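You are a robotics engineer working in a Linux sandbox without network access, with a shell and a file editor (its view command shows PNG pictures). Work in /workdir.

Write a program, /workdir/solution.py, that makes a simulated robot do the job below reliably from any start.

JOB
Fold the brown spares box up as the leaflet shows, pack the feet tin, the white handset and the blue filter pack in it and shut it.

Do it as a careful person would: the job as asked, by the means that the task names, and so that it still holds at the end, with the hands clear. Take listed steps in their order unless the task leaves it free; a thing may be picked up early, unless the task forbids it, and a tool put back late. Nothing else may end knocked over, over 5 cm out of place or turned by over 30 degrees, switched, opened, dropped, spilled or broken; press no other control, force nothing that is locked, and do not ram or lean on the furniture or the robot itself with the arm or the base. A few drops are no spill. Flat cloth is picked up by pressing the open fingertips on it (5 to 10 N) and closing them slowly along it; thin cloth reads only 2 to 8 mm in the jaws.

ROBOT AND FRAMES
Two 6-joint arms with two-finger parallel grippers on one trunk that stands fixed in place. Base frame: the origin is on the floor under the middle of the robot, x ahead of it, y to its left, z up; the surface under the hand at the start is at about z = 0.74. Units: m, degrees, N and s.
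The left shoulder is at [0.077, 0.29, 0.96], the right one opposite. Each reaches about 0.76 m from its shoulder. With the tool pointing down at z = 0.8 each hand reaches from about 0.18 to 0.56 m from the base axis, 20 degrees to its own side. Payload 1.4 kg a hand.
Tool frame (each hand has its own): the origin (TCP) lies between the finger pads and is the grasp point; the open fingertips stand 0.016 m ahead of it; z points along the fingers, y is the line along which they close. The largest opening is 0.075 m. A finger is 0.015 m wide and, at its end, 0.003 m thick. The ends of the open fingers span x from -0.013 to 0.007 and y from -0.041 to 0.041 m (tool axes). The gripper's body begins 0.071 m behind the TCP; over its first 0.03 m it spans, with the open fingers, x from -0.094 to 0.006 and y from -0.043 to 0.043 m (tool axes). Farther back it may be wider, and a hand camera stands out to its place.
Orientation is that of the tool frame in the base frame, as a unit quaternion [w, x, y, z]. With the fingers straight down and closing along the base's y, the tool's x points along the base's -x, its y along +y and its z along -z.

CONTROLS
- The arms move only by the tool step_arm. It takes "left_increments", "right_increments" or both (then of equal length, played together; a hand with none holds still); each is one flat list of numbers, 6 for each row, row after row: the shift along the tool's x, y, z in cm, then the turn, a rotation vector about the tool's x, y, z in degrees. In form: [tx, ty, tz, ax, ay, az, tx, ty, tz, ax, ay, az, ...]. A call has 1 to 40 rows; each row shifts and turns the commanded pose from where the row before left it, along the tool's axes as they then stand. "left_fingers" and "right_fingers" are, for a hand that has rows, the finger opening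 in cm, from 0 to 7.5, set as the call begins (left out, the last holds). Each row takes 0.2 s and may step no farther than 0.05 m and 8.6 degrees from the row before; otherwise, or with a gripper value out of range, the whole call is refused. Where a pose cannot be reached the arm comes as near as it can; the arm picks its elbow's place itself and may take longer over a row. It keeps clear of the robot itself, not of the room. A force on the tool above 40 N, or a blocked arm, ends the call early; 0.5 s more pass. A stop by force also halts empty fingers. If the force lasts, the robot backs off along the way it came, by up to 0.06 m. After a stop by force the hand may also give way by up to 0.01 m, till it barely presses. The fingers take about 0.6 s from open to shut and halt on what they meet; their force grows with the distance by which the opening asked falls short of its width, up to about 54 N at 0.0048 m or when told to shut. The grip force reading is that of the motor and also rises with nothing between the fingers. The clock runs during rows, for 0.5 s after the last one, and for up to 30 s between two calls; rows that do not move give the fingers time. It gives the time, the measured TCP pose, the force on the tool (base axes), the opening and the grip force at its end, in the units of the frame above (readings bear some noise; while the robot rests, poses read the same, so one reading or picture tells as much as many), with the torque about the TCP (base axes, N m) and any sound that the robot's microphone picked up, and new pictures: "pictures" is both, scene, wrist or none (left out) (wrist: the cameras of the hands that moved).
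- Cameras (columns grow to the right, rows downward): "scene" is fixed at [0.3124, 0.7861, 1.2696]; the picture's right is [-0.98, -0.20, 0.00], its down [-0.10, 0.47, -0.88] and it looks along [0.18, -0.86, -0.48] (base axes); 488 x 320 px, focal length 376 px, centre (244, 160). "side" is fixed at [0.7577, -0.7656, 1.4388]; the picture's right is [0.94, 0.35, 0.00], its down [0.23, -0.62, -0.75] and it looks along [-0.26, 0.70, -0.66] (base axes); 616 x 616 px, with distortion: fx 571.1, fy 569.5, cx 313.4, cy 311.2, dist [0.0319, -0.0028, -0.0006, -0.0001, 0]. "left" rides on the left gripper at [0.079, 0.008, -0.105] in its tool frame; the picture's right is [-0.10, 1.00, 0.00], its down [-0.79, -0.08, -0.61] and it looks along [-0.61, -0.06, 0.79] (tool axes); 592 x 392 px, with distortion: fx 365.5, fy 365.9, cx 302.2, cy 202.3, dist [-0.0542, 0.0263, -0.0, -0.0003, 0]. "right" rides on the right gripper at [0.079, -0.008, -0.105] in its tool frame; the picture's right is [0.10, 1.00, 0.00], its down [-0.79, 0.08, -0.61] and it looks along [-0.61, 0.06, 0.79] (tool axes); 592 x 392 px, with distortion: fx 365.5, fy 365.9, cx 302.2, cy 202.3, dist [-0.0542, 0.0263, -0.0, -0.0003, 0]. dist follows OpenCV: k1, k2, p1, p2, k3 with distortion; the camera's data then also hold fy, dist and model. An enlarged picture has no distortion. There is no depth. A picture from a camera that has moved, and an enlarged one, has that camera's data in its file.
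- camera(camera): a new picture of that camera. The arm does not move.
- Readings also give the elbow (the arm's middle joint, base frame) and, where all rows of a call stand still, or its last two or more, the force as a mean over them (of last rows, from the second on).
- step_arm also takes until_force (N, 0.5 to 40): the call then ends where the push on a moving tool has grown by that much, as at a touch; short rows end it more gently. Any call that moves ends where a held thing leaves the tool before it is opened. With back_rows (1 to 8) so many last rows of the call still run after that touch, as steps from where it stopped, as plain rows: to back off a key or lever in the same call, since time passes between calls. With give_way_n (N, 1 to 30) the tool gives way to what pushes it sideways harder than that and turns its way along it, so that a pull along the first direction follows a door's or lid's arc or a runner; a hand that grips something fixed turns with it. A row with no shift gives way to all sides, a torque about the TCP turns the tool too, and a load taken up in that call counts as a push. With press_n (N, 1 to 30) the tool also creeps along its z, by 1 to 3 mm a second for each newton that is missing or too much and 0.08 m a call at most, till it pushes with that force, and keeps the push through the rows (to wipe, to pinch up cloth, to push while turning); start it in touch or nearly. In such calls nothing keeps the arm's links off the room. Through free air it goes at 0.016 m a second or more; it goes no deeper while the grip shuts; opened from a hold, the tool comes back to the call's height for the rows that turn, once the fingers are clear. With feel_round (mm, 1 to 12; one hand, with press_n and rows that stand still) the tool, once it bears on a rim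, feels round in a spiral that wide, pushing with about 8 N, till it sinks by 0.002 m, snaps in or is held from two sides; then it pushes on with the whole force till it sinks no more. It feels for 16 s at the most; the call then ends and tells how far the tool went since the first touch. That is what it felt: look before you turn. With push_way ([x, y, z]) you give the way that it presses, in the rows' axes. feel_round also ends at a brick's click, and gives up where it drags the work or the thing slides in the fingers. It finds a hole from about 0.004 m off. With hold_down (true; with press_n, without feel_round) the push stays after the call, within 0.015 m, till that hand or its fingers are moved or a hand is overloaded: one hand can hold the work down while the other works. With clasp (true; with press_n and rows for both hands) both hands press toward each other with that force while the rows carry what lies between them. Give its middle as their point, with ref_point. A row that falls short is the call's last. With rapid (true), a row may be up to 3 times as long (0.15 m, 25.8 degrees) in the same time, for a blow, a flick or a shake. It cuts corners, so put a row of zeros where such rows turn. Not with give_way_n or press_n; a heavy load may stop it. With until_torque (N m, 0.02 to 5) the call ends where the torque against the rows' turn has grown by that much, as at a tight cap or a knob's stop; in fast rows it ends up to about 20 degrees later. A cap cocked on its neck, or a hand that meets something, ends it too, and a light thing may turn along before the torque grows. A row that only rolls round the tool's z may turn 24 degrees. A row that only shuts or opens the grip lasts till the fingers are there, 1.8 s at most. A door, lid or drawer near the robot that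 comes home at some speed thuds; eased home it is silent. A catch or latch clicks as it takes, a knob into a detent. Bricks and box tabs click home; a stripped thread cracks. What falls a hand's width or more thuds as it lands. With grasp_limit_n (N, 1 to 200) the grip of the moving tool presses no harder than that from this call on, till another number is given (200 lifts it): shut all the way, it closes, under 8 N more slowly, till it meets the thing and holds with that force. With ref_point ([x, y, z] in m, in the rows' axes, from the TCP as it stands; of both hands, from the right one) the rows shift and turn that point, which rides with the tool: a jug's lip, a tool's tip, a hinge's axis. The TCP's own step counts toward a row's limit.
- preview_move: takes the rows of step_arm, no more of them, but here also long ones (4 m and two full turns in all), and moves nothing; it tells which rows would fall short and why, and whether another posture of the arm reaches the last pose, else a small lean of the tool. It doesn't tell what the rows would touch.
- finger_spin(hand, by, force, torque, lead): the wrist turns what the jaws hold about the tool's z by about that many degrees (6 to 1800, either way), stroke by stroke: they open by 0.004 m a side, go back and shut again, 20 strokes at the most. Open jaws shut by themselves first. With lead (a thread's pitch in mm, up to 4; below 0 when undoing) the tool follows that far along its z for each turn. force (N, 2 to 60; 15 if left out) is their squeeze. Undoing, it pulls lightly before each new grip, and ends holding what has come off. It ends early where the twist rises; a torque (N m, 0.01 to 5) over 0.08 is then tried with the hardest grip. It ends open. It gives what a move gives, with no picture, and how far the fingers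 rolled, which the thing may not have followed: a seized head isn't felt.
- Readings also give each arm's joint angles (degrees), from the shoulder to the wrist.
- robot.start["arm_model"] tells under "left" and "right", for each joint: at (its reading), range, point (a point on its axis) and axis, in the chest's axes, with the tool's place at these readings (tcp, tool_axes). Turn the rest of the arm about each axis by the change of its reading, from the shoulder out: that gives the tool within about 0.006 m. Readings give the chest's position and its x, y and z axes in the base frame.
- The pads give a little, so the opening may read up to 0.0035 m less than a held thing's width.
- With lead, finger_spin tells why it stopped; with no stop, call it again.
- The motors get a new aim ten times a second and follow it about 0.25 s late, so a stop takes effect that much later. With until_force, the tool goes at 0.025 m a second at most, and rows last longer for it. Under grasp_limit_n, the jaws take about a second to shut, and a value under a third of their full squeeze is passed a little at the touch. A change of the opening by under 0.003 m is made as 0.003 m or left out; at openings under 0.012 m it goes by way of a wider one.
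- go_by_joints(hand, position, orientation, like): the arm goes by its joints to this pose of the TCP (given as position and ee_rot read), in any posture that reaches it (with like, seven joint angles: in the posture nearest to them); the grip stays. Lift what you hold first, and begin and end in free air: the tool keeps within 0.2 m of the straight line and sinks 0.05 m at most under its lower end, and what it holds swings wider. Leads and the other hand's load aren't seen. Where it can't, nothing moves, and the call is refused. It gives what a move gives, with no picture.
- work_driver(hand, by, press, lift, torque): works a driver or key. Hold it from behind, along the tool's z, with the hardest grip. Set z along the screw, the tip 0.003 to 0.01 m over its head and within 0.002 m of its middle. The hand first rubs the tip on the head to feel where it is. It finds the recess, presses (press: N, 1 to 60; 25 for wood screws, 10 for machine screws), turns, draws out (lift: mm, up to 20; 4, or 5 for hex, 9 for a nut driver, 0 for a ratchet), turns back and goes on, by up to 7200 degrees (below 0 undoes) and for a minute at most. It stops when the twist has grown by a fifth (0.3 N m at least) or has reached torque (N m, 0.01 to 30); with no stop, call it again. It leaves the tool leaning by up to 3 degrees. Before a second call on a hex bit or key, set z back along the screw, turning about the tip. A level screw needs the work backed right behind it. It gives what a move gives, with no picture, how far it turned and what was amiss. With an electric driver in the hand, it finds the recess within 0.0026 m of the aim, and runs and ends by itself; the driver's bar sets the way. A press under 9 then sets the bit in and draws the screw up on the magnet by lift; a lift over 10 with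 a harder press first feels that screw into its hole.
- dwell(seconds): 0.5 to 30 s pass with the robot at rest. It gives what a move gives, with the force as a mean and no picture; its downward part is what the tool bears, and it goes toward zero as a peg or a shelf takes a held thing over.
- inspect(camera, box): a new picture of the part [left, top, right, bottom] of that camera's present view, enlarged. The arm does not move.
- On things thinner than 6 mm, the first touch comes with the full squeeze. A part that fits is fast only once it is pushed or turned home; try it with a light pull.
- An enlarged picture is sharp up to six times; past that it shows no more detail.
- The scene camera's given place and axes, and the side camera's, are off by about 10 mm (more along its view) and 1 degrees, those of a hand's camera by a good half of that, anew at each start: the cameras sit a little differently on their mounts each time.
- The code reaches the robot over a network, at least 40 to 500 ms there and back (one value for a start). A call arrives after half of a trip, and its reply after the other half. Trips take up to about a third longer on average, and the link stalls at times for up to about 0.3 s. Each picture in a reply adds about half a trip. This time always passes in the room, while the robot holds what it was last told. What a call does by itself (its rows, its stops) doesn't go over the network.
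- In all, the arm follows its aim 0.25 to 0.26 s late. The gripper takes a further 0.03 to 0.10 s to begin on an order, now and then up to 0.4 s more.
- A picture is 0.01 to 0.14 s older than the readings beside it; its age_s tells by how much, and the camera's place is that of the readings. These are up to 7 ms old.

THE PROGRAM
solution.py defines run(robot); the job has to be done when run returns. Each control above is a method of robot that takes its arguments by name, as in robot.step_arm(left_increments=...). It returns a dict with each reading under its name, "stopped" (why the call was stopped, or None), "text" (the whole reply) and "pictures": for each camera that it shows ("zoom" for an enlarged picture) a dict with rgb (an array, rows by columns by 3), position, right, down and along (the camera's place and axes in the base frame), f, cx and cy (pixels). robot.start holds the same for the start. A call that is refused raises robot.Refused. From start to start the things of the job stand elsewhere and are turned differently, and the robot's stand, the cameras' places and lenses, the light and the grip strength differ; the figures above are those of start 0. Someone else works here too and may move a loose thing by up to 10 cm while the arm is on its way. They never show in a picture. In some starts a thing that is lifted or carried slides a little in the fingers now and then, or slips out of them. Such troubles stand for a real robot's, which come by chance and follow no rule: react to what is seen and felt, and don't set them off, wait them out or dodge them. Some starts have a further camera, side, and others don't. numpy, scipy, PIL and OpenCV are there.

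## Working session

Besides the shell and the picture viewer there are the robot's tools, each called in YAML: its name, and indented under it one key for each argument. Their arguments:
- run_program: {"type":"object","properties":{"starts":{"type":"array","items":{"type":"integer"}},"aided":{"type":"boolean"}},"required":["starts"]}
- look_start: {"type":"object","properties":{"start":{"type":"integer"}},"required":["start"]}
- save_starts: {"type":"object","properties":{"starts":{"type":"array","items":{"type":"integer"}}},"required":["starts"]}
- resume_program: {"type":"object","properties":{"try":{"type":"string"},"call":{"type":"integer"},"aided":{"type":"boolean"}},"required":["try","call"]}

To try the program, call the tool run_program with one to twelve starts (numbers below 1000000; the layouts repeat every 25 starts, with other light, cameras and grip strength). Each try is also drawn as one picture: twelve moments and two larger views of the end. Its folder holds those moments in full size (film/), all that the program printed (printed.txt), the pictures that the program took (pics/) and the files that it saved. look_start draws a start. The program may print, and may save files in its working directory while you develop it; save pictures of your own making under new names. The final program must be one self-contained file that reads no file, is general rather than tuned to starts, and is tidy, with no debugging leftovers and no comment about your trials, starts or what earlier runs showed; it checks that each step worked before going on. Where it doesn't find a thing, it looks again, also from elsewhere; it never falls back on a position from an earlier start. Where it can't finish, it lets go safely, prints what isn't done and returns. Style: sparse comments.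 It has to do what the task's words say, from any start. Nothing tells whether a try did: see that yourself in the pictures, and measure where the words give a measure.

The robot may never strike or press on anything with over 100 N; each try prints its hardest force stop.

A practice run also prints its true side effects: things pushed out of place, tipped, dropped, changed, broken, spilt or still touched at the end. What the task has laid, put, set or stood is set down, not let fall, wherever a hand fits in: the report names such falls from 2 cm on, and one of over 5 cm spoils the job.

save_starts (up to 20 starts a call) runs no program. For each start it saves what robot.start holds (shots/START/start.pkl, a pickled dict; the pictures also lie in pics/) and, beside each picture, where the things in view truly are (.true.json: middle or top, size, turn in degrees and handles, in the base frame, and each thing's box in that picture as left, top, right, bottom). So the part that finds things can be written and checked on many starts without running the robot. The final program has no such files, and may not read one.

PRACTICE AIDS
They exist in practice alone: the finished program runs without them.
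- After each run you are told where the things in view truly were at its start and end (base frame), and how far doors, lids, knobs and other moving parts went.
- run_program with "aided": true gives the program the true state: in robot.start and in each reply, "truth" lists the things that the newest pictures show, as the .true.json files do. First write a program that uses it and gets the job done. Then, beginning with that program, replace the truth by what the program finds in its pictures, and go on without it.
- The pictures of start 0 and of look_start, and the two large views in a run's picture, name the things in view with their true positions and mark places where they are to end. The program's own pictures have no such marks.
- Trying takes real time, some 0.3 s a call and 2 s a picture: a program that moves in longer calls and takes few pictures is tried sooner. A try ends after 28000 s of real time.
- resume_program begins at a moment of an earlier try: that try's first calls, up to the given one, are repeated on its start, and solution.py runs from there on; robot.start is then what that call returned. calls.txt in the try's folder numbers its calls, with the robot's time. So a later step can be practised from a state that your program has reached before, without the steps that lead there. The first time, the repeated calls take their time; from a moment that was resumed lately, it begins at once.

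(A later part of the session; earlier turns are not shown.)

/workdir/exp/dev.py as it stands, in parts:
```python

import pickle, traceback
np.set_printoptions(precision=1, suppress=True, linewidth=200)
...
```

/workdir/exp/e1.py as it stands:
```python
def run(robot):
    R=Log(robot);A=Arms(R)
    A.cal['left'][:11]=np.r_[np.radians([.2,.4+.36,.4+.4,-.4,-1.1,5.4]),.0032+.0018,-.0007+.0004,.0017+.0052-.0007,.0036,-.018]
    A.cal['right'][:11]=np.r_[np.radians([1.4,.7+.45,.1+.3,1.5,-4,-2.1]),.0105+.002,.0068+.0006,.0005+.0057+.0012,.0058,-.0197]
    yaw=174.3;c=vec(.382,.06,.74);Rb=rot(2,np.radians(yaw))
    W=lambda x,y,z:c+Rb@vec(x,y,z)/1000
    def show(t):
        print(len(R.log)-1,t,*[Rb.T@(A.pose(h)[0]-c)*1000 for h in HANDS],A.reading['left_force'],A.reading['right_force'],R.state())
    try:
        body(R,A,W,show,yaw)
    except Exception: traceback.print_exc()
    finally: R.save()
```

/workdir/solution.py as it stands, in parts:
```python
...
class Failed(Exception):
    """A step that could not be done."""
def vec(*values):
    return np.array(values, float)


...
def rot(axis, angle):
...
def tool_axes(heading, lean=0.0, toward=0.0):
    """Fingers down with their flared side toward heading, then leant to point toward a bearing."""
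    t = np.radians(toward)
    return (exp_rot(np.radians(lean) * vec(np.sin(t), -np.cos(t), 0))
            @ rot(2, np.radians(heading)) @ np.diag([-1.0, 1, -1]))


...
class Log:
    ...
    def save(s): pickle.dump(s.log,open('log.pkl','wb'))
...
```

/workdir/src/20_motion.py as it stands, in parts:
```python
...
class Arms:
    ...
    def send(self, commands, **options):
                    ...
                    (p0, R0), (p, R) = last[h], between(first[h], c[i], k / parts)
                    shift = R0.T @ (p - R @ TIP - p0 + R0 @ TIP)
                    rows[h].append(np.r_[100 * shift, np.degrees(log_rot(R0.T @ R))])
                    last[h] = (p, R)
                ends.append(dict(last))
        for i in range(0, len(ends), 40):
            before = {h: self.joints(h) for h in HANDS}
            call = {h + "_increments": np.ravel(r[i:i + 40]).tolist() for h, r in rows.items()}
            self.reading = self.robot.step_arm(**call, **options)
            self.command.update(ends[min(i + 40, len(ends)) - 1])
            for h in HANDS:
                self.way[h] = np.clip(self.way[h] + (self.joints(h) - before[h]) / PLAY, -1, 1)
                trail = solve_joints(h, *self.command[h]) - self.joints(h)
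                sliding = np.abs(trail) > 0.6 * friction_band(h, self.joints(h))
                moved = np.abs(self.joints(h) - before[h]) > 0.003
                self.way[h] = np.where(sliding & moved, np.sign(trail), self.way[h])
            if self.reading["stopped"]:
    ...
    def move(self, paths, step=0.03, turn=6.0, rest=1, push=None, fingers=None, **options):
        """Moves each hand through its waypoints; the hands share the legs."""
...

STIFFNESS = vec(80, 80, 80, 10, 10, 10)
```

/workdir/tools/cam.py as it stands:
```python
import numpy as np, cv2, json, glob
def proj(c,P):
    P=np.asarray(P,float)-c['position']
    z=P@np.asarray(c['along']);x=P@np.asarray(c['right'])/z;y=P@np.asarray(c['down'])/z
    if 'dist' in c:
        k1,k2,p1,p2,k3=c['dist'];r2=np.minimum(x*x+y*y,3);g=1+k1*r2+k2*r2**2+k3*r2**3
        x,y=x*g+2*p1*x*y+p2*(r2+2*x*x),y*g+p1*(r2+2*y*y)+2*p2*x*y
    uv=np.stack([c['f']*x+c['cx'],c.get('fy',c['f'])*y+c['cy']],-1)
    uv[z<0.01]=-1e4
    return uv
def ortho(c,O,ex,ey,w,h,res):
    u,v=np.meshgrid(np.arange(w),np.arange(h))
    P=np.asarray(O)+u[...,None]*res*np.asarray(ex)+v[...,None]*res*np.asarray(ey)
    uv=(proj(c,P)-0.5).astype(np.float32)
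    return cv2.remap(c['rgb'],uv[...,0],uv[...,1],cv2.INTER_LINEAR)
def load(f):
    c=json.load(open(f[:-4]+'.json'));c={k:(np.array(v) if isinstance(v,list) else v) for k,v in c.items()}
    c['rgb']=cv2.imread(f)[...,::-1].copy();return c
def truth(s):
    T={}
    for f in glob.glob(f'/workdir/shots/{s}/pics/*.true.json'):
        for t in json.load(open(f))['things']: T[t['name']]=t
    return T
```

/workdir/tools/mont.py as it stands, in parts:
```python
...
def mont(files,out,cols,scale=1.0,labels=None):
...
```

run_program:
  starts: [7]
  aided: true

```text
start 7: the program ran to its end; ended at 106 s after 31 calls; force stops 0; side effects: none; picture: runs/007_start7/film.png
truly, at the start (base frame, m): brown spares box middle [0.382, 0.06, 0.741], turned 174.0 degrees; feet tin middle [0.56, 0.257, 0.752], turned 84.0 degrees; brown spares box inside top [0.382, 0.058, 0.743], turned 174.0 degrees; white handset middle [0.553, 0.37, 0.748], turned 144.0 degrees; blue filter pack middle [0.742, -0.308, 0.75], turned 169.0 degrees; brown spares box lid middle [0.361, -0.152, 0.741], turned to -0.0 degrees (shut 90.0, open 0.0); brown spares box back wall middle [0.371, -0.049, 0.741], turned to -0.0 degrees (shut 90.0, open 0.0); brown spares box right lid wing middle [0.262, -0.146, 0.741], turned to 0.0 degrees (shut 90.0, open 0.0); brown spares box right back ear middle [0.263, -0.038, 0.741], turned to 0.0 degrees (shut 90.0, open 0.0); brown spares box left lid wing middle [0.459, -0.165, 0.741], turned to 0.0 degrees (shut 90.0, open 0.0); brown spares box lid flap middle [0.351, -0.251, 0.741], turned to 0.0 degrees (shut 90.0, open 0.0); brown spares box left back ear middle [0.479, -0.059, 0.741], turned to 0.0 degrees (shut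 90.0, open 0.0); brown spares box right side middle [0.273, 0.07, 0.741], turned to 0.0 degrees (shut 90.0, open 0.0); brown spares box left side middle [0.49, 0.049, 0.741], turned to 0.0 degrees (shut 90.0, open 0.0); brown spares box front wall middle [0.392, 0.169, 0.741], turned to -0.0 degrees (shut 90.0, open 0.0); brown spares box right front ear middle [0.284, 0.182, 0.741], turned to -0.0 degrees (shut 90.0, open 0.0)
truly, at the end (base frame, m): brown spares box middle [0.382, 0.06, 0.741], turned 174.0 degrees; feet tin middle [0.56, 0.257, 0.752], turned 84.0 degrees; brown spares box inside top [0.382, 0.058, 0.743], turned 174.0 degrees; white handset middle [0.553, 0.37, 0.748], turned 144.0 degrees; blue filter pack middle [0.742, -0.308, 0.75], turned 169.0 degrees; brown spares box back wall middle [0.371, -0.049, 0.741], turned to -0.0 degrees (shut 90.0, open 0.0); brown spares box left back ear middle [0.479, -0.059, 0.741], turned to 0.0 degrees (shut 90.0, open 0.0); brown spares box lid middle [0.361, -0.152, 0.741], turned to -0.0 degrees (shut 90.0, open 0.0); brown spares box right back ear middle [0.263, -0.038, 0.741], turned to 0.0 degrees (shut 90.0, open 0.0); brown spares box right front ear middle [0.284, 0.182, 0.741], turned to -0.0 degrees (shut 90.0, open 0.0); brown spares box left lid wing middle [0.459, -0.165, 0.741], turned to 0.0 degrees (shut 90.0, open 0.0); brown spares box left side middle [0.49, 0.049, 0.741], turned to 0.0 degrees (shut 90.0, open 0.0); brown spares box right side middle [0.273, 0.07, 0.741], turned to 0.0 degrees (shut 90.0, open 0.0); brown spares box right lid wing middle [0.262, -0.146, 0.741], turned to 0.0 degrees (shut 90.0, open 0.0); brown spares box front wall middle [0.392, 0.169, 0.741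], turned to -0.0 degrees (shut 90.0, open 0.0); brown spares box wall top middle [0.395, 0.194, 0.741], turned to 0.0 degrees (shut 90.0, open 0.0)
truly, parts that move: brown spares box lid turns from 90 (shut) to 0 (open) degrees: -0 at the start, -0 to -0 on the way, -0 at the end; brown spares box back wall turns from 90 (shut) to 0 (open) degrees: -0 at the start, -0 to -0 on the way, -0 at the end; brown spares box right lid wing turns from 90 (shut) to 0 (open) degrees: 0 at the start, 0 to 0 on the way, 0 at the end; brown spares box right back ear turns from 90 (shut) to 0 (open) degrees: 0 at the start, 0 to 0 on the way, 0 at the end; brown spares box left lid wing turns from 90 (shut) to 0 (open) degrees: 0 at the start, 0 to 0 on the way, 0 at the end; brown spares box lid flap turns from 90 (shut) to 0 (open) degrees: 0 at the start, 0 to 0 on the way, 0 at the end; brown spares box left back ear turns from 90 (shut) to 0 (open) degrees: 0 at the start, 0 to 0 on the way, 0 at the end; brown spares box right side turns from 90 (shut) to 0 (open) degrees: 0 at the start, 0 to 0 on the way, 0 at the end
82, 0.06, 0.741] 174.0 t0 
11 124 [128.5 -71.7  65.8] [-12.5 100.   17.3] [-0.4, 1.7, -0.9] [-0.1, -1.1, 0.7] box [0.382, 0.06, 0.741] 174.0 t0 
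12 118 [123.1 -71.8  64.5] [-12.6 100.   17.2] [-0.7, 1.1, 0.7] [-0.1, 0.6, 0.4] box [0.382, 0.06, 0.741] 174.0 t0 
13 10 [129.  -76.7  69.6] [-12.5 100.3  16.9] [0.4, 0.8, -2.1] [0.0, 0.2, 1.0] box [0.382, 0.06, 0.741] 174.0 t0 
14 20 [119.8 -67.6  79.1] [-12.8 100.3  16.6] [-0.5, -0.5, -1.1] [-0.5, 0.0, 0.3] box [0.382, 0.06, 0.741] 174.0 t0 
15 30 [118.3 -68.   85.7] [-13.  100.4  16.3] [-1.3, 0.2, -1.9] [-1.0, -1.0, 0.9] box [0.382, 0.06, 0.741] 174.0 t0 
16 45 [113.7 -69.5  92.3] [-12.8 100.6  16.2] [-0.1, -0.4, -2.8] [-0.2, 0.2, 1.2] box [0.382, 0.06, 0.741] 174.0 t0 
17 60 [107.6 -69.6  98. ] [-12.7 101.   16.3] [-0.4, -0.8, -1.6] [0.3, -0.2, 0.8] box [0.382, 0.06, 0.741] 174.0 t0 
18 75 [ 99.6 -69.  102.4] [-12.6 101.1  16. ] [-0.5, 0.2, -1.5] [-1.1, 0.0, 0.7] box [0.382, 0.06, 0.741] 174.0 t0 
19 90 [ 94.  -72.5 102.2] [-12.4 101.8  15.5] [-2.0, 1.0, 0.0] [-1.0, -0.4, 1.0] box [0.382, 0.06, 0.741] 174.0 t0 
20 90 [ 92.5 -69.3 108.5] [-12.4 101.8  15.4] [0.9, -0.2, -2.3] [-0.3, 0.6, -0.2] box [0.382, 0.06, 0.741] 174.0 t0 
21 released [136.9 -67.9 114.9] [-12.4 102.   15.2] [2.6, -2.1, -0.7] [-0.4, 0.4, 0.0] box [0.382, 0.06, 0.741] 174.0 t0 
22 10s [138.8 -69.2 114.3] [-12.2 103.   14. ] [1.5, -0.7, -0.6] [-0.3, 0.5, 1.3] box [0.382, 0.06, 0.741] 174.0 t0 
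23 110 [ 82.2 -75.7 104.1] [-12.1 103.2  13.7] [-1.2, 2.0, -0.3] [-0.9, -0.4, 0.9] box [0.382, 0.06, 0.741] 174.0 t0 
24 released [136.5 -66.9 115. ] [-12.6 103.1  13.8] [0.5, -1.3, -0.7] [0.2, 0.4, 0.6] box [0.382, 0.06, 0.741] 174.0 t0 
25 10s [137.6 -67.8 114.6] [-12.3 103.7  13. ] [1.6, -1.1, 0.6] [-0.9, -0.1, 0.6] box [0.382, 0.06, 0.741] 174.0 t0 
26 130 [ 71.  -76.9  96.5] [-12.4 103.9  12.9] [-2.2, 2.0, 0.6] [-0.5, 0.2, -0.2] box [0.382, 0.06, 0.741] 174.0 t0 
27 released [136.7 -67.7 114.5] [-12.3 103.9  12.8] [1.4, -1.4, -0.8] [-1.4, 1.0, 0.5] box [0.382, 0.06, 0.741] 174.0 t0 
28 10s [138.3 -69.2 114. ] [-12.2 104.5  12.2] [1.1, -1.3, -0.7] [-0.6, 0.0, 0.3] box [0.382, 0.06, 0.741] 174.0 t0 
29 150 [ 61.  -75.8  87.1] [-11.8 105.1  11.9] [-2.3, 1.1, 0.4] [-0.3, -0.6, 1.0] box [0.382, 0.06, 0.741] 174.0 t0 
30 released [137.2 -68.1 114.7] [-11.8 105.1  11.8] [1.9, -1.4, -0.4] [0.0, -0.6, 0.4] box [0.382, 0.06, 0.741] 174.0 t0 
31 10s [138.6 -69.  114.5] [-11.9 105.3  11.2] [0.9, -1.4, -0.7] [-0.4, -1.3, 0.3] box [0.382, 0.06, 0.741] 174.0 t0
```

```bash
cd /workdir; head -4 runs/007_start7/printed.txt; head -3 runs/007_start7/calls.txt; python3 - <<'E'
import pickle,numpy as np
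L=pickle.load(open('runs/007_start7/log.pkl','rb'))
print(L[1][2]['text']);print(len(L[1][1]['left_increments'])//6);print([k for k in L[2][2]])
E
```

```text
1 above [151.1 -70.5 104.9] [ -2.5 129.9  99. ] [0.3, -0.5, 1.7] [-0.1, -1.3, 0.9] box [0.382, 0.06, 0.741] 174.0 t0 
2 low [147.4 -69.3  66.3] [ 2.4 99.1 54.5] [-1.0, -0.3, 1.4] [-2.9, -2.1, 0.8] box [0.382, 0.06, 0.741] 174.0 t0 
3 again [148.9 -69.8  65.1] [-4.2 90.7 56.9] [0.5, -0.7, 2.0] [-2.7, -0.9, 0.3] box [0.382, 0.06, 0.741] 174.0 t0 
4 10 [148.3 -68.9  64.9] [-7.5 88.1 54.7] [0.3, -0.6, 1.2] [-1.3, -0.7, 0.2] box [0.382, 0.06, 0.741] 174.0 t0 
1 7.2 s step_arm
2 10.0 s step_arm
3 11.3 s step_arm
t: 7.2
left_position: [0.2271, 0.1412, 0.8589]
left_ee_rot: [0.195, 0.652, 0.716, 0.155]
left_force: [0.3, -0.5, 1.7]
left_ft_torque: [-0.03, 0.07, 0.05]
left_gripper_width: 0.0
left_finger_force: 37.8
left_joint angles: [65.4, -6.5, 0.0, 144.7, 27.1, 115.1, -22.6]
left_elbow: [0.0561, 0.3092, 1.222]
left hand out of reach, approached as far as the arm can: row 32 (row 32: the arm would meet the robot's body; short by 0.009 m and 5.0 degrees)
right_position: [0.3637, -0.0657, 0.8525]
right_ee_rot: [0.017, -0.649, 0.76, 0.037]
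right_force: [-0.1, -1.3, 0.9]
right_ft_torque: [-0.04, 0.0, 0.01]
right_gripper_width: 0.0
right_finger_force: 34.2
right_joint angles: [40.0, 34.5, 0.0, 88.2, 55.3, 85.7, -40.9]
right_elbow: [0.1899, -0.1909, 1.1769]
left joints allow a turn about the tool's z of: [50.0, -160.0]
right joints allow a turn about the tool's z of: [170.0, -70.0]
chest position: [0.0001, -0.0, 0.9598]
chest axes: [[1.0, 0.0, 0.0], [0.0, 1.0, 0.0], [0.0, 0.0, 1.0]]
33
['stopped', 'text', 't', 'left_position', 'left_ee_rot', 'left_force', 'left_ft_torque', 'left_gripper_width', 'left_finger_force', 'left_joint angles', 'left_elbow', 'left hand out of reach, approached as far as the arm can', 'right_position', 'right_ee_rot', 'right_force', 'right_ft_torque', 'right_gripper_width', 'right_finger_force', 'right_joint angles', 'right_elbow', "left joints allow a turn about the tool's z of", "right joints allow a turn about the tool's z of", 'chest position', 'chest axes', 'truth']
```

```bash
cd /workdir; python3 - <<'E'
import pickle,numpy as np
L=pickle.load(open('runs/007_start7/log.pkl','rb'))
for i,(n,k,r) in enumerate(L):
    for key in r:
        if 'reach' in key: print(i,key[:10],r[key])
E
python3 - <<'E'
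import sys,pickle;sys.path.insert(0,'/workdir/tools')
from cam import *;from mont import mont
ims=[]
for s,cn in((10,'side'),(2,'scene'),(10,'scene'),(0,'side')):
    c=pickle.load(open(f'/workdir/shots/{s}/start.pkl','rb'))['pictures'][cn];im=(255*(c['rgb']/255)**.6).astype(np.uint8)
    for z in(.893,.843):
        u=proj(c,np.array([[x,y,z] for x,y in[(0,.45),(.17,.45),(.17,-.45),(0,-.45)]]));cv2.polylines(im,[u.astype(np.int32)],False,(0,255,0))
    ims.append(im)
mont(ims,'/workdir/view/a.png',4,.8)
E
```

```text
1 left hand  row 32 (row 32: the arm would meet the robot's body; short by 0.009 m and 5.0 degrees)
2 left hand  row 9 (row 9: the arm would meet the robot's body; short by 0.005 m and 0.0 degrees)
4 left hand  row 2 (row 2: the arm would meet the robot's body; short by 0.003 m and 0.0 degrees)
7 left hand  row 2 (row 2: the arm would meet the robot's body; short by 0.003 m and 0.0 degrees)
```

View /workdir/view/a.png

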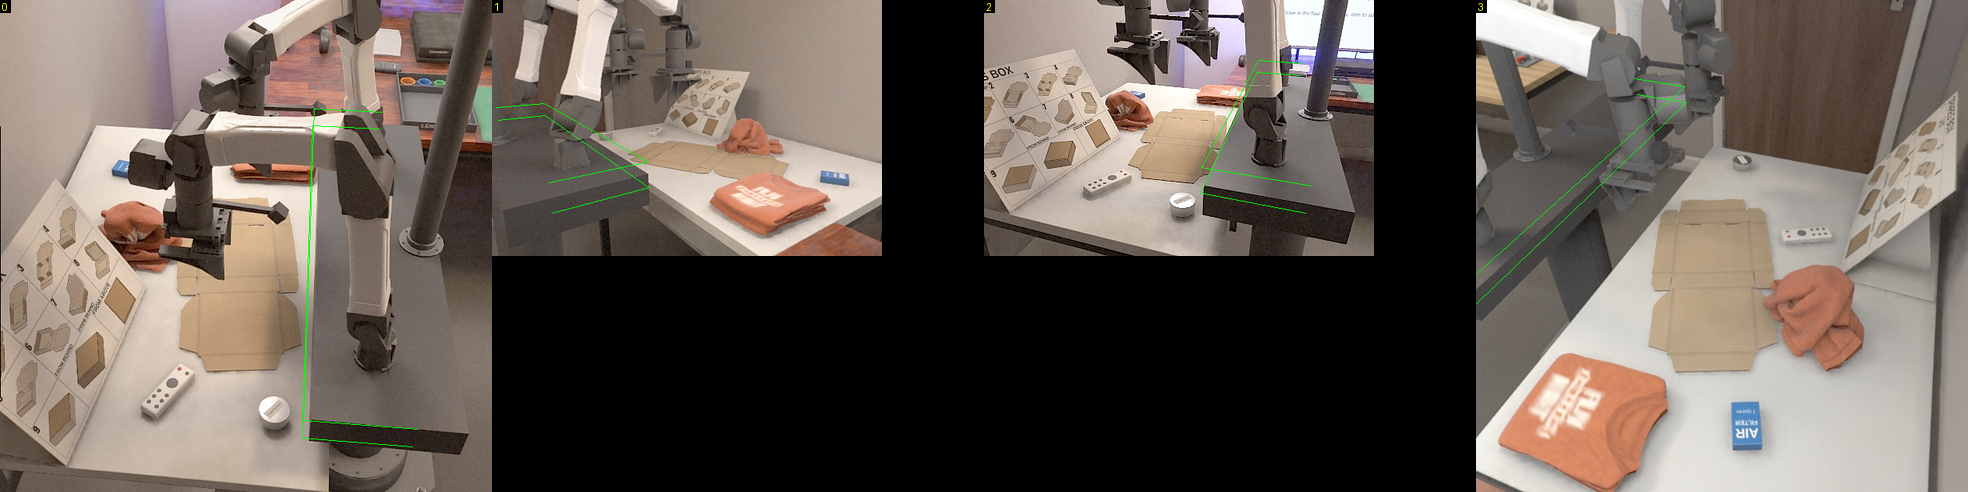

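```bash
cd /workdir
python3 - <<'E'
s=open('src/20_motion.py').read()
s=s.replace('''            self.reading = self.robot.step_arm(**call''','''            check = self.robot.preview_move(**call)["text"]
            if "fall short" in check:
                raise Failed(check)
            self.reading = self.robot.step_arm(**call''')
open('src/20_motion.py','w').write(s)
s=open('exp/e1.py').read()
a=s.index("    A.cal['left']");b=s.index("    W=lambda")
s=s[:a]+"""    A.cal['left'][:11]=np.r_[np.radians([-.4,-.35,-.14,.6,1.1,-3.3]),.0018,.0043,-.003,.0042,.0063]
    A.cal['right'][:11]=np.r_[np.radians([.2,1.18,-1.19,-4.9,-1.6,2.6]),-.0239,.0009,.0054,-.001,-.0048]
    yaw=-158.1;c=vec(.451,-.047,.74);Rb=rot(2,np.radians(yaw))
"""+s[b:]
s=s.replace("finally: R.save()","finally: R.save();print('.'*2000)")
open('exp/e1.py','w').write(s)
E
cat exp/e1.py - <<'E' | tools/build.sh
def body(R,A,W,show,yaw):
    H,F='left','right'
    OH=tool_axes(yaw+90);OF=tool_axes(yaw-90,25,yaw+180)
    A.move({H:[(W(0,-70,100),OH)],F:[(W(150,60,100),OF)]},fingers={'left':0,'right':0});show('above')
    OH=tool_axes(yaw+180,15,yaw+90)
    A.move({H:[(W(0,-70,20),OH)],F:[(W(142,60,20),OF)]});show('low')
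    A.move({H:[(W(0,-70,20),OH)],F:[(W(142,60,20),OF)]});show('again')
    for z in (10,5,0,-5):
        A.move({H:[(W(0,-70,z),OH)],F:[(W(142,60,z),OF)]},step=.005);show(z)
    A.move({H:[(W(0,-70,0),OH)],F:[(W(142,60,-2),OF)]},push={H:vec(0,0,-10)},pictures='both');show('press')
    for x in (136,130,124,118):
        A.move({F:[(W(x,60,-2),OF)]},step=.003);show(x)
    for a in (10,20,30,45,60,75,90):
        A.move({F:[(W(86.5+33*np.cos(np.radians(a))+4*np.sin(np.radians(a)),60,35*np.sin(np.radians(a))),OF)]},step=.003,**({'pictures':'both'} if a in(20,90) else {}));show(a)
    for a in (90,110,130,150):
        A.move({F:[(W(86.5+38*np.cos(np.radians(a))+4*np.sin(np.radians(a)),60,38*np.sin(np.radians(a))+2),OF)]},step=.005);show(a)
        A.move({F:[(W(135,60,45),OF)]},step=.01,pictures='both');show('released')
        A.reading=R.dwell(seconds=10);show('10s')
E
sed -i "s/OH=tool_axes(yaw+90);OF/OH=tool_axes(yaw+180,15,yaw+90);OF/" solution.py
```

```text
(no output)
```

run_program:
  starts: [0]
  aided: true

```text
start 0: the program ran to its end; ended at 104 s after 58 calls; force stops 0; side effects: sb box is still touched; picture: runs/008_start0/film.png
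truly, at the start (base frame, m): brown spares box middle [0.451, -0.047, 0.742], turned -158.0 degrees; feet tin middle [0.399, 0.304, 0.752], turned -49.0 degrees; brown spares box inside top [0.451, -0.048, 0.744], turned -158.0 degrees; white handset middle [0.643, 0.059, 0.748], turned 117.0 degrees; blue filter pack middle [0.663, -0.431, 0.75], turned -158.0 degrees; brown spares box right back ear middle [0.39, -0.188, 0.742], turned to -0.0 degrees (shut 90.0, open 0.0); brown spares box inner wall middle [0.391, 0.102, 0.742], turned to -0.0 degrees (shut 90.0, open 0.0); brown spares box right side middle [0.349, -0.088, 0.742], turned to 0.1 degrees (shut 90.0, open 0.0); brown spares box wall top middle [0.4, 0.079, 0.742], turned to -0.0 degrees (shut 90.0, open 0.0); brown spares box right front ear middle [0.308, 0.016, 0.742], turned to 0.0 degrees (shut 90.0, open 0.0); brown spares box front wall middle [0.41, 0.055, 0.742], turned to -0.0 degrees (shut 90.0, open 0.0); brown spares box right lid wing middle [0.44, -0.285, 0.742], turned to 0.0 degrees (shut 90.0, open 0.0); brown spares box back wall middle [0.492, -0.148, 0.742], turned to 0.0 degrees (shut 90.0, open 0.0); brown spares box left front ear middle [0.51, 0.098, 0.743], turned to -0.0 degrees (shut 90.0, open 0.0); brown spares box lid middle [0.531, -0.245, 0.742], turned to -0.0 degrees (shut 90.0, open 0.0); brown spares box left back ear middle [0.592, -0.107, 0.743], turned to -0.0 degrees (shut 90.0, open 0.0)
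truly, at the end (base frame, m): brown spares box middle [0.451, -0.047, 0.741], turned -158.0 degrees; feet tin middle [0.399, 0.304, 0.752], turned -49.0 degrees; brown spares box inside top [0.451, -0.049, 0.743], turned -158.0 degrees; white handset middle [0.643, 0.059, 0.748], turned 117.0 degrees; blue filter pack middle [0.663, -0.431, 0.75], turned -158.0 degrees; brown spares box front wall middle [0.41, 0.054, 0.742], turned to 0.3 degrees (shut 90.0, open 0.0); brown spares box wall top middle [0.4, 0.078, 0.742], turned to -0.0 degrees (shut 90.0, open 0.0); brown spares box right back ear middle [0.39, -0.189, 0.742], turned to -0.0 degrees (shut 90.0, open 0.0); brown spares box inner wall middle [0.391, 0.102, 0.742], turned to -0.0 degrees (shut 90.0, open 0.0); brown spares box right side middle [0.35, -0.088, 0.742], turned to 0.1 degrees (shut 90.0, open 0.0); brown spares box right front ear middle [0.308, 0.016, 0.742], turned to 0.3 degrees (shut 90.0, open 0.0); brown spares box left front ear middle [0.51, 0.097, 0.742], turned to 0.3 degrees (shut 90.0, open 0.0); brown spares box left side middle [0.552, -0.006, 0.741], turned to 0.0 degrees (shut 90.0, open 0.0); brown spares box back wall middle [0.492, -0.149, 0.742], turned to 0.8 degrees (shut 90.0, open 0.0); brown spares box right lid wing middle [0.439, -0.285, 0.743], turned to -0.0 degrees (shut 90.0, open 0.0); brown spares box left back ear middle [0.592, -0.107, 0.742], turned to -0.0 degrees (shut 90.0, open 0.0)
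truly, parts that move: brown spares box right back ear turns from 90 (shut) to 0 (open) degrees: -0 at the start, -0 to -0 on the way, -0 at the end; brown spares box inner wall turns from 90 (shut) to 0 (open) degrees: -0 at the start, -0 to -0 on the way, -0 at the end; brown spares box right side turns from 90 (shut) to 0 (open) degrees: 0.1 at the start, 0.1 to 0.1 on the way, 0.1 at the end; brown spares box wall top turns from 90 (shut) to 0 (open) degrees: -0 at the start, -0 to -0 on the way, -0 at the end; brown spares box right front ear turns from 90 (shut) to 0 (open) degrees: 0 at the start, 0 to 0.3 on the way, 0.3 at the end; brown spares box front wall turns from 90 (shut) to 0 (open) degrees: -0 at the start, -0 to 0.3 on the way, 0.3 at the end; brown spares box right lid wing turns from 90 (shut) to 0 (open) degrees: 0 at the start, 0 to 0 on the way, -0 at the end; brown spares box back wall turns from 90 (shut) to 0 (open) degrees: 0 at the start, 0 to 0.8 on the way, 0.8 at the end
741] -158.0 t0 
53 10s [  3.5 -71.4   1.2] [138.8  60.7  41.1] [-0.9, 0.4, 16.3] [2.3, 0.8, -1.5] box [0.451, -0.047, 0.741] -158.0 t0 
55 150 [  3.5 -71.4   1.2] [55.6 60.9 21.1] [-1.4, 1.1, 15.2] [-1.2, -1.2, 1.0] box [0.451, -0.047, 0.741] -158.0 t0 
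57 released [  3.5 -71.4   1.2] [136.9  61.2  42.2] [-0.9, 0.5, 16.3] [1.9, 0.1, -0.6] box [0.451, -0.047, 0.741] -158.0 t0 
58 10s [  3.6 -71.3   1.2] [137.3  61.1  42.3] [-0.5, 1.7, 17.0] [1.1, 0.6, -1.6] box [0.451, -0.047, 0.741] -158.0 t0 
................................................................................................................................................................................................................................................................................................................................................................................................................................................................................................................................................................................................................................................................................................................................................................................................................................................................................................................................................................................................................................................................................................................................................................................................................................................................................................................................................................................................................................................................................................................................................................................................................................................................................................................................................................................................................................................................................................................................................................................................................................................................................
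```

```bash
cd /workdir; cat > tools/last.sh <<'E'
#!/bin/bash
d=$(ls -d /workdir/runs/*/ | sort -V | tail -1); echo $d; grep -v '^\.\.\.\.\.' $d/printed.txt | tail -${1:-70} | cut -c1-${2:-220}
E
chmod +x tools/last.sh; tools/last.sh
```

```text
/workdir/runs/008_start0/
2 above [  2.9 -72.6  96.9] [153.1  60.9  97.7] [-4.0, 0.7, -0.8] [0.4, 1.6, -0.2] box [0.451, -0.047, 0.742] -158.0 t0 
4 low [  3.3 -73.2  16.4] [147.8  62.   17.4] [-0.1, 0.1, 0.4] [-1.0, -0.6, 0.8] box [0.451, -0.047, 0.742] -158.0 t0 
6 again [  1.9 -71.4  17.2] [143.5  60.1  18.9] [-1.0, -0.8, -1.6] [0.1, -0.5, -0.9] box [0.451, -0.047, 0.742] -158.0 t0 
8 10 [  1.4 -70.8   8.9] [145.7  61.9   8.7] [0.9, -0.1, 1.4] [-0.2, 0.4, 0.7] box [0.451, -0.047, 0.742] -158.0 t0 
10 5 [  1.8 -71.4   3.8] [143.   61.2   5.2] [-1.1, 1.4, 1.6] [-1.0, -1.2, 1.5] box [0.451, -0.047, 0.742] -158.0 t0 
12 0 [  1.8 -71.1   3.4] [142.7  61.6   2.3] [0.4, 0.3, 3.9] [-3.1, 0.1, 7.1] box [0.451, -0.047, 0.742] -158.0 t0 
14 -5 [  1.8 -71.1   2.9] [142.9  60.9   1.5] [-1.3, 2.0, 6.2] [-7.4, -3.9, 13.9] box [0.451, -0.047, 0.741] -158.0 t0 
16 press [  1.8 -72.    1.6] [143.4  60.8   1.3] [-0.8, 0.4, 13.9] [-4.8, -0.5, 12.5] box [0.451, -0.047, 0.741] -158.0 t0 
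18 136 [  1.6 -71.8   1.4] [142.9  60.7   1.7] [0.4, 1.5, 15.5] [-9.6, -1.2, 13.6] box [0.451, -0.047, 0.741] -158.0 t0 
20 130 [  1.9 -72.1   1.1] [142.6  60.4   1.7] [-0.1, 1.7, 15.8] [-11.9, -1.3, 16.3] box [0.451, -0.047, 0.741] -158.0 t0 
22 124 [  1.8 -72.1   1.1] [142.3  60.4   1.5] [0.4, 1.2, 15.7] [-13.5, -2.5, 21.3] box [0.451, -0.047, 0.741] -158.0 t0 
24 118 [  1.9 -72.1   0.7] [142.2  60.2   1.5] [-1.1, -0.2, 15.4] [-17.0, -1.8, 24.8] box [0.451, -0.047, 0.741] -158.0 t0 
26 10 [  1.9 -71.4   1.4] [142.6  60.8   0.8] [-1.5, 2.6, 16.1] [-5.0, 0.7, 8.8] box [0.451, -0.047, 0.741] -158.0 t0 
28 20 [  2.5 -71.8   1. ] [128.6  61.7   6.8] [-0.2, 1.6, 16.4] [0.1, 1.2, -2.3] box [0.451, -0.047, 0.741] -158.0 t0 
30 30 [  2.5 -71.8   1. ] [117.9  60.6  15.5] [-0.3, 0.8, 16.0] [-0.1, -0.8, -2.3] box [0.451, -0.047, 0.741] -158.0 t0 
32 45 [  2.7 -71.9   0.7] [113.8  60.8  22.4] [-0.6, 1.1, 16.5] [-0.3, 0.3, -2.0] box [0.451, -0.047, 0.741] -158.0 t0 
34 60 [  2.7 -71.9   0.7] [107.8  60.1  27.8] [-0.9, 0.6, 15.9] [-0.4, 0.4, -1.5] box [0.451, -0.047, 0.741] -158.0 t0 
36 75 [  2.8 -72.    0.7] [99.  59.5 33.8] [-0.5, 1.8, 15.8] [-1.8, -1.0, 0.5] box [0.451, -0.047, 0.741] -158.0 t0 
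38 90 [  2.8 -72.    0.7] [90.6 59.  34.8] [-0.3, -0.2, 16.0] [-2.2, -0.5, 1.2] box [0.451, -0.047, 0.741] -158.0 t0 
40 90 [  2.8 -72.    0.7] [90.8 60.7 37.6] [-0.2, 0.8, 16.0] [-0.5, 0.5, -1.3] box [0.451, -0.047, 0.741] -158.0 t0 
42 released [  2.9 -71.8   0.9] [139.1  61.3  40.7] [-0.7, 1.3, 15.7] [2.1, 1.0, -1.5] box [0.451, -0.047, 0.741] -158.0 t0 
43 10s [  3.1 -71.6   0.9] [139.4  60.9  40.9] [-1.2, 0.6, 15.9] [2.7, 1.1, -0.5] box [0.451, -0.047, 0.741] -158.0 t0 
45 110 [  3.1 -71.6   0.9] [77.1 60.7 37.5] [-1.4, 1.8, 15.3] [-2.0, -0.7, 0.5] box [0.451, -0.047, 0.741] -158.0 t0 
47 released [  3.1 -71.6   0.9] [138.9  60.7  40.8] [-1.3, 0.8, 16.5] [2.1, 1.5, -1.2] box [0.451, -0.047, 0.741] -158.0 t0 
48 10s [  3.4 -71.5   1.4] [139.4  60.5  41. ] [0.6, 1.4, 16.3] [2.1, 0.8, -0.2] box [0.451, -0.047, 0.741] -158.0 t0 
50 130 [  3.5 -71.4   1.2] [64.4 60.3 31.5] [-0.9, 0.6, 16.0] [-1.3, -0.7, 0.4] box [0.451, -0.047, 0.741] -158.0 t0 
52 released [  3.5 -71.4   1.2] [138.4  61.1  40.8] [-0.9, 0.9, 16.9] [2.3, 1.3, -2.2] box [0.451, -0.047, 0.741] -158.0 t0 
53 10s [  3.5 -71.4   1.2] [138.8  60.7  41.1] [-0.9, 0.4, 16.3] [2.3, 0.8, -1.5] box [0.451, -0.047, 0.741] -158.0 t0 
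55 150 [  3.5 -71.4   1.2] [55.6 60.9 21.1] [-1.4, 1.1, 15.2] [-1.2, -1.2, 1.0] box [0.451, -0.047, 0.741] -158.0 t0 
57 released [  3.5 -71.4   1.2] [136.9  61.2  42.2] [-0.9, 0.5, 16.3] [1.9, 0.1, -0.6] box [0.451, -0.047, 0.741] -158.0 t0 
58 10s [  3.6 -71.3   1.2] [137.3  61.1  42.3] [-0.5, 1.7, 17.0] [1.1, 0.6, -1.6] box [0.451, -0.047, 0.741] -158.0 t0 
```

```bash
cd /workdir; sed -i "s/;print('.'\*2000)//" exp/e1.py; python3 - <<'E'
s=open('/workdir/exp/dev.py').read()
s=s.replace("import pickle, traceback","""import pickle, traceback, builtins
_out=open('out.txt','w')
def print(*a): builtins.print(*a,file=_out,flush=True)""")
open('/workdir/exp/dev.py','w').write(s)
s=open('/workdir/exp/e1.py').read().replace("traceback.print_exc()","print(traceback.format_exc()[-600:])")
open('/workdir/exp/e1.py','w').write(s)
E
sed -i 's/printed.txt/out.txt/' tools/last.sh; sed -i 's/80, 80, 80, 10, 10, 10/80, 80, 80, 40, 10, 10/' src/20_motion.py
cat exp/e1.py - <<'E' | tools/build.sh
def body(R,A,W,show,yaw):
    H,F='left','right'
    OH=tool_axes(yaw+180,15,yaw+90);OF=tool_axes(yaw-90,25,yaw+180)
    A.move({H:[(W(0,-70,100),OH),(W(0,-70,20),OH)],F:[(W(150,60,100),OF),(W(138,60,20),OF)]},fingers={'left':0,'right':0});show('above')
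    A.move({H:[(W(0,-70,0),OH)],F:[(W(138,60,0),OF)]},step=.005,push={H:vec(0,0,-6)},pictures='both');show('press')
    for x in (138,132,126):
        A.move({F:[(W(x,60,3.5),OF)]},step=.003);show(x)
    for a in (10,20,30,45):
        A.move({F:[(W(86.5+38*np.cos(np.radians(a))+4*np.sin(np.radians(a)),60,38*np.sin(np.radians(a))+3),OF)]},step=.003,**({'pictures':'both'} if a in(20,90) else {}));show(a)
    for a in (60,90,110,130,150):
        P=lambda a:(W(86.5+36*np.cos(np.radians(a))+4*np.sin(np.radians(a)),60,36*np.sin(np.radians(a))+4),OF)
        A.move({F:[P(b) for b in range(50,a+1,10)]},step=.005);show(a)
        A.move({F:[P(b) for b in range(a,80,-10)]+[(W(140,60,30),OF)]},step=.01,pictures='both');show('released')
        A.reading=R.dwell(seconds=10);show('10s')
    A.reading=R.dwell(seconds=30);show('30s')
    A.reading=R.dwell(seconds=30);show('30s')
E
```

```text
(no output)
```

run_program:
  starts: [0]
  aided: true

```text
start 0: the program ran to its end; ended at 175 s after 45 calls; force stops 0; side effects: sb box is still touched; picture: runs/009_start0/film.png
truly, at the start (base frame, m): brown spares box middle [0.451, -0.047, 0.742], turned -158.0 degrees; feet tin middle [0.399, 0.304, 0.752], turned -49.0 degrees; brown spares box inside top [0.451, -0.048, 0.744], turned -158.0 degrees; white handset middle [0.643, 0.059, 0.748], turned 117.0 degrees; blue filter pack middle [0.663, -0.431, 0.75], turned -158.0 degrees; brown spares box right back ear middle [0.39, -0.188, 0.742], turned to -0.0 degrees (shut 90.0, open 0.0); brown spares box inner wall middle [0.391, 0.102, 0.742], turned to -0.0 degrees (shut 90.0, open 0.0); brown spares box right side middle [0.349, -0.088, 0.742], turned to 0.1 degrees (shut 90.0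, open 0.0); brown spares box wall top middle [0.4, 0.079, 0.742], turned to -0.0 degrees (shut 90.0, open 0.0); brown spares box right front ear middle [0.308, 0.016, 0.742], turned to 0.0 degrees (shut 90.0, open 0.0); brown spares box front wall middle [0.41, 0.055, 0.742], turned to -0.0 degrees (shut 90.0, open 0.0); brown spares box right lid wing middle [0.44, -0.285, 0.742], turned to 0.0 degrees (shut 90.0, open 0.0); brown spares box back wall middle [0.492, -0.148, 0.742], turned to 0.0 degrees (shut 90.0, open 0.0); brown spares box left front ear middle [0.51, 0.098, 0.743], turned to -0.0 degrees (shut 90.0, open 0.0); brown spares box lid middle [0.531, -0.245, 0.742], turned to -0.0 degrees (shut 90.0, open 0.0); brown spares box left back ear middle [0.592, -0.107, 0.743], turned to -0.0 degrees (shut 90.0, open 0.0)
truly, at the end (base frame, m): brown spares box middle [0.451, -0.048, 0.741], turned -158.0 degrees; feet tin middle [0.399, 0.304, 0.752], turned -49.0 degrees; brown spares box inside top [0.452, -0.05, 0.743], turned -158.0 degrees; white handset middle [0.643, 0.059, 0.748], turned 117.0 degrees; blue filter pack middle [0.663, -0.431, 0.75], turned -158.0 degrees; brown spares box front wall middle [0.411, 0.053, 0.742], turned to 0.3 degrees (shut 90.0, open 0.0); brown spares box wall top middle [0.401, 0.077, 0.742], turned to 0.0 degrees (shut 90.0, open 0.0); brown spares box right back ear middle [0.391, -0.189, 0.742], turned to 0.0 degrees (shut 90.0, open 0.0); brown spares box right side middle [0.35, -0.089, 0.742], turned to 0.1 degrees (shut 90.0, open 0.0); brown spares box inner wall middle [0.391, 0.101, 0.742], turned to -0.0 degrees (shut 90.0, open 0.0); brown spares box right front ear middle [0.308, 0.015, 0.742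], turned to 0.2 degrees (shut 90.0, open 0.0); brown spares box left front ear middle [0.511, 0.096, 0.742], turned to 1.1 degrees (shut 90.0, open 0.0); brown spares box left side middle [0.553, -0.007, 0.742], turned to 0.3 degrees (shut 90.0, open 0.0); brown spares box back wall middle [0.492, -0.149, 0.742], turned to 0.6 degrees (shut 90.0, open 0.0); brown spares box right lid wing middle [0.44, -0.286, 0.743], turned to -0.0 degrees (shut 90.0, open 0.0); brown spares box left back ear middle [0.593, -0.108, 0.742], turned to -0.0 degrees (shut 90.0, open 0.0)
truly, parts that move: brown spares box right back ear turns from 90 (shut) to 0 (open) degrees: -0 at the start, -0 to -0 on the way, 0 at the end; brown spares box inner wall turns from 90 (shut) to 0 (open) degrees: -0 at the start, -0 to -0 on the way, -0 at the end; brown spares box right side turns from 90 (shut) to 0 (open) degrees: 0.1 at the start, 0.1 to 0.1 on the way, 0.1 at the end; brown spares box wall top turns from 90 (shut) to 0 (open) degrees: -0 at the start, -0 to -0 on the way, 0 at the end; brown spares box right front ear turns from 90 (shut) to 0 (open) degrees: 0 at the start, 0 to 0.2 on the way, 0.2 at the end; brown spares box front wall turns from 90 (shut) to 0 (open) degrees: -0 at the start, -0 to 0.3 on the way, 0.3 at the end; brown spares box right lid wing turns from 90 (shut) to 0 (open) degrees: 0 at the start, 0 to 0 on the way, -0 at the end; brown spares box back wall turns from 90 (shut) to 0 (open) degrees: 0 at the start, 0 to 0.6 on the way, 0.6 at the end
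```

```bash
cd /workdir; tools/last.sh
```

```text
/workdir/runs/009_start0/
2 above [  3.6 -72.8  15.7] [142.6  60.5  17.7] [-0.9, -1.0, 0.1] [-1.1, 0.5, 1.2] box [0.451, -0.047, 0.742] -158.0 t0 
4 press [  5.9 -76.9   2.2] [142.4  60.5   2.1] [-0.9, 2.8, 13.3] [-2.3, -0.9, 9.5] box [0.45, -0.047, 0.741] -158.0 t0 feL=1
6 138 [  6.1 -77.1   1.8] [141.7  60.3   2.3] [-1.3, 3.8, 14.3] [-0.7, -0.3, -1.9] box [0.45, -0.047, 0.741] -158.0 t0 feL=1
8 132 [  5.7 -76.8   2.1] [133.1  60.    4.3] [-0.3, 2.9, 14.0] [-1.7, -0.6, 0.4] box [0.45, -0.047, 0.741] -158.0 t0 feL=1
10 126 [  6.1 -77.    2. ] [130.8  59.8   2. ] [-1.1, 1.2, 12.9] [-2.8, -2.1, 2.7] box [0.451, -0.047, 0.741] -158.0 t0 feL=1
12 10 [  6.1 -77.    2. ] [126.4  61.5   7.6] [-0.8, 1.8, 14.7] [-0.2, 0.5, -1.7] box [0.451, -0.047, 0.741] -158.0 t0 feL=1
14 20 [  6.2 -76.8   2.1] [124.2  60.1  14.2] [-1.6, 1.7, 14.1] [0.8, -0.5, -2.0] box [0.451, -0.047, 0.741] -158.0 t0 feL=1
16 30 [  6.3 -76.9   2. ] [122.1  60.6  19.6] [-1.6, 1.9, 13.5] [-0.8, 0.4, -1.9] box [0.451, -0.047, 0.741] -158.0 t0 feL=1
18 45 [  6.4 -77.    1.6] [117.3  60.2  27.5] [-1.1, 2.4, 13.3] [0.3, 0.4, -2.0] box [0.451, -0.047, 0.741] -158.0 t0 feL=1
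20 60 [  6.3 -76.6   2. ] [108.8  61.1  33.7] [-1.4, 2.6, 13.3] [-0.3, 0.1, -1.7] box [0.451, -0.047, 0.741] -158.0 t0 feL=1
22 released [  6.3 -76.5   2. ] [145.1  61.2  25.6] [-0.4, 2.8, 13.7] [1.8, 0.8, -0.2] box [0.451, -0.047, 0.741] -158.0 t0 feL=1
23 10s [  6.4 -76.3   2. ] [145.3  61.   25.9] [-0.8, 2.5, 13.4] [1.7, 0.2, -1.0] box [0.451, -0.047, 0.741] -158.0 t0 feL=1
25 90 [  6.4 -76.2   2. ] [90.1 59.3 40.4] [-1.5, 1.3, 12.9] [-2.5, -1.1, 0.9] box [0.451, -0.047, 0.741] -158.0 t0 feL=1
27 released [  6.7 -76.2   2. ] [145.2  61.4  25.6] [-1.1, 2.2, 12.5] [2.1, 1.0, -0.9] box [0.451, -0.047, 0.741] -158.0 t0 feL=1
28 10s [  6.8 -76.    2. ] [145.4  61.1  26. ] [-0.5, 1.3, 14.0] [1.3, 0.6, -0.8] box [0.451, -0.047, 0.741] -158.0 t0 feL=1
30 110 [  6.8 -76.    2. ] [78.2 59.5 37.7] [-1.7, 1.4, 13.5] [-2.3, -0.6, 0.7] box [0.451, -0.047, 0.741] -158.0 t0 feL=1
32 released [  6.9 -76.    1.8] [144.6  60.4  25.5] [-1.2, 1.3, 14.5] [2.1, 0.6, -1.1] box [0.451, -0.047, 0.741] -158.0 t0 feL=1
33 10s [  6.9 -75.9   1.8] [145.   60.1  25.7] [-1.5, 2.6, 13.5] [1.6, 0.4, -1.3] box [0.451, -0.047, 0.741] -158.0 t0 feL=1
35 130 [  6.9 -75.9   1.7] [66.9 60.1 31.2] [-1.3, 2.5, 13.2] [-2.4, -1.4, 1.7] box [0.451, -0.047, 0.741] -158.0 t0 feL=1
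37 released [  6.9 -75.9   1.7] [144.6  60.5  25.8] [-1.1, 1.8, 13.7] [1.6, 0.9, -0.7] box [0.451, -0.047, 0.741] -158.0 t0 feL=1
38 10s [  7.  -75.8   1.7] [144.8  60.1  26.2] [-0.8, 1.8, 13.3] [1.5, 0.3, -1.3] box [0.451, -0.047, 0.741] -158.0 t0 feL=1
40 150 [  7.1 -76.    1. ] [58.9 59.7 21. ] [-1.3, 2.7, 13.6] [-0.8, -0.2, 1.6] box [0.451, -0.047, 0.741] -158.0 t0 feL=1
42 released [  7.1 -76.    1. ] [143.7  61.   25.6] [-1.4, 1.8, 14.1] [2.2, 0.2, -1.6] box [0.451, -0.047, 0.741] -158.0 t0 feL=1
43 10s [  7.2 -75.7   1. ] [143.8  60.7  26. ] [-2.4, 1.9, 12.8] [2.0, -0.3, -0.9] box [0.451, -0.047, 0.741] -158.0 t0 feL=1
44 30s [  7.2 -75.4   1. ] [144.4  60.   26.8] [-1.7, 2.0, 14.6] [1.6, -0.4, -1.3] box [0.451, -0.048, 0.741] -158.0 t0 feL=1
45 30s [  7.1 -75.1   1. ] [144.2  59.6  27.7] [-1.2, 1.5, 14.1] [0.8, 0.2, -1.0] box [0.451, -0.048, 0.741] -158.0 t0 feL=1
```

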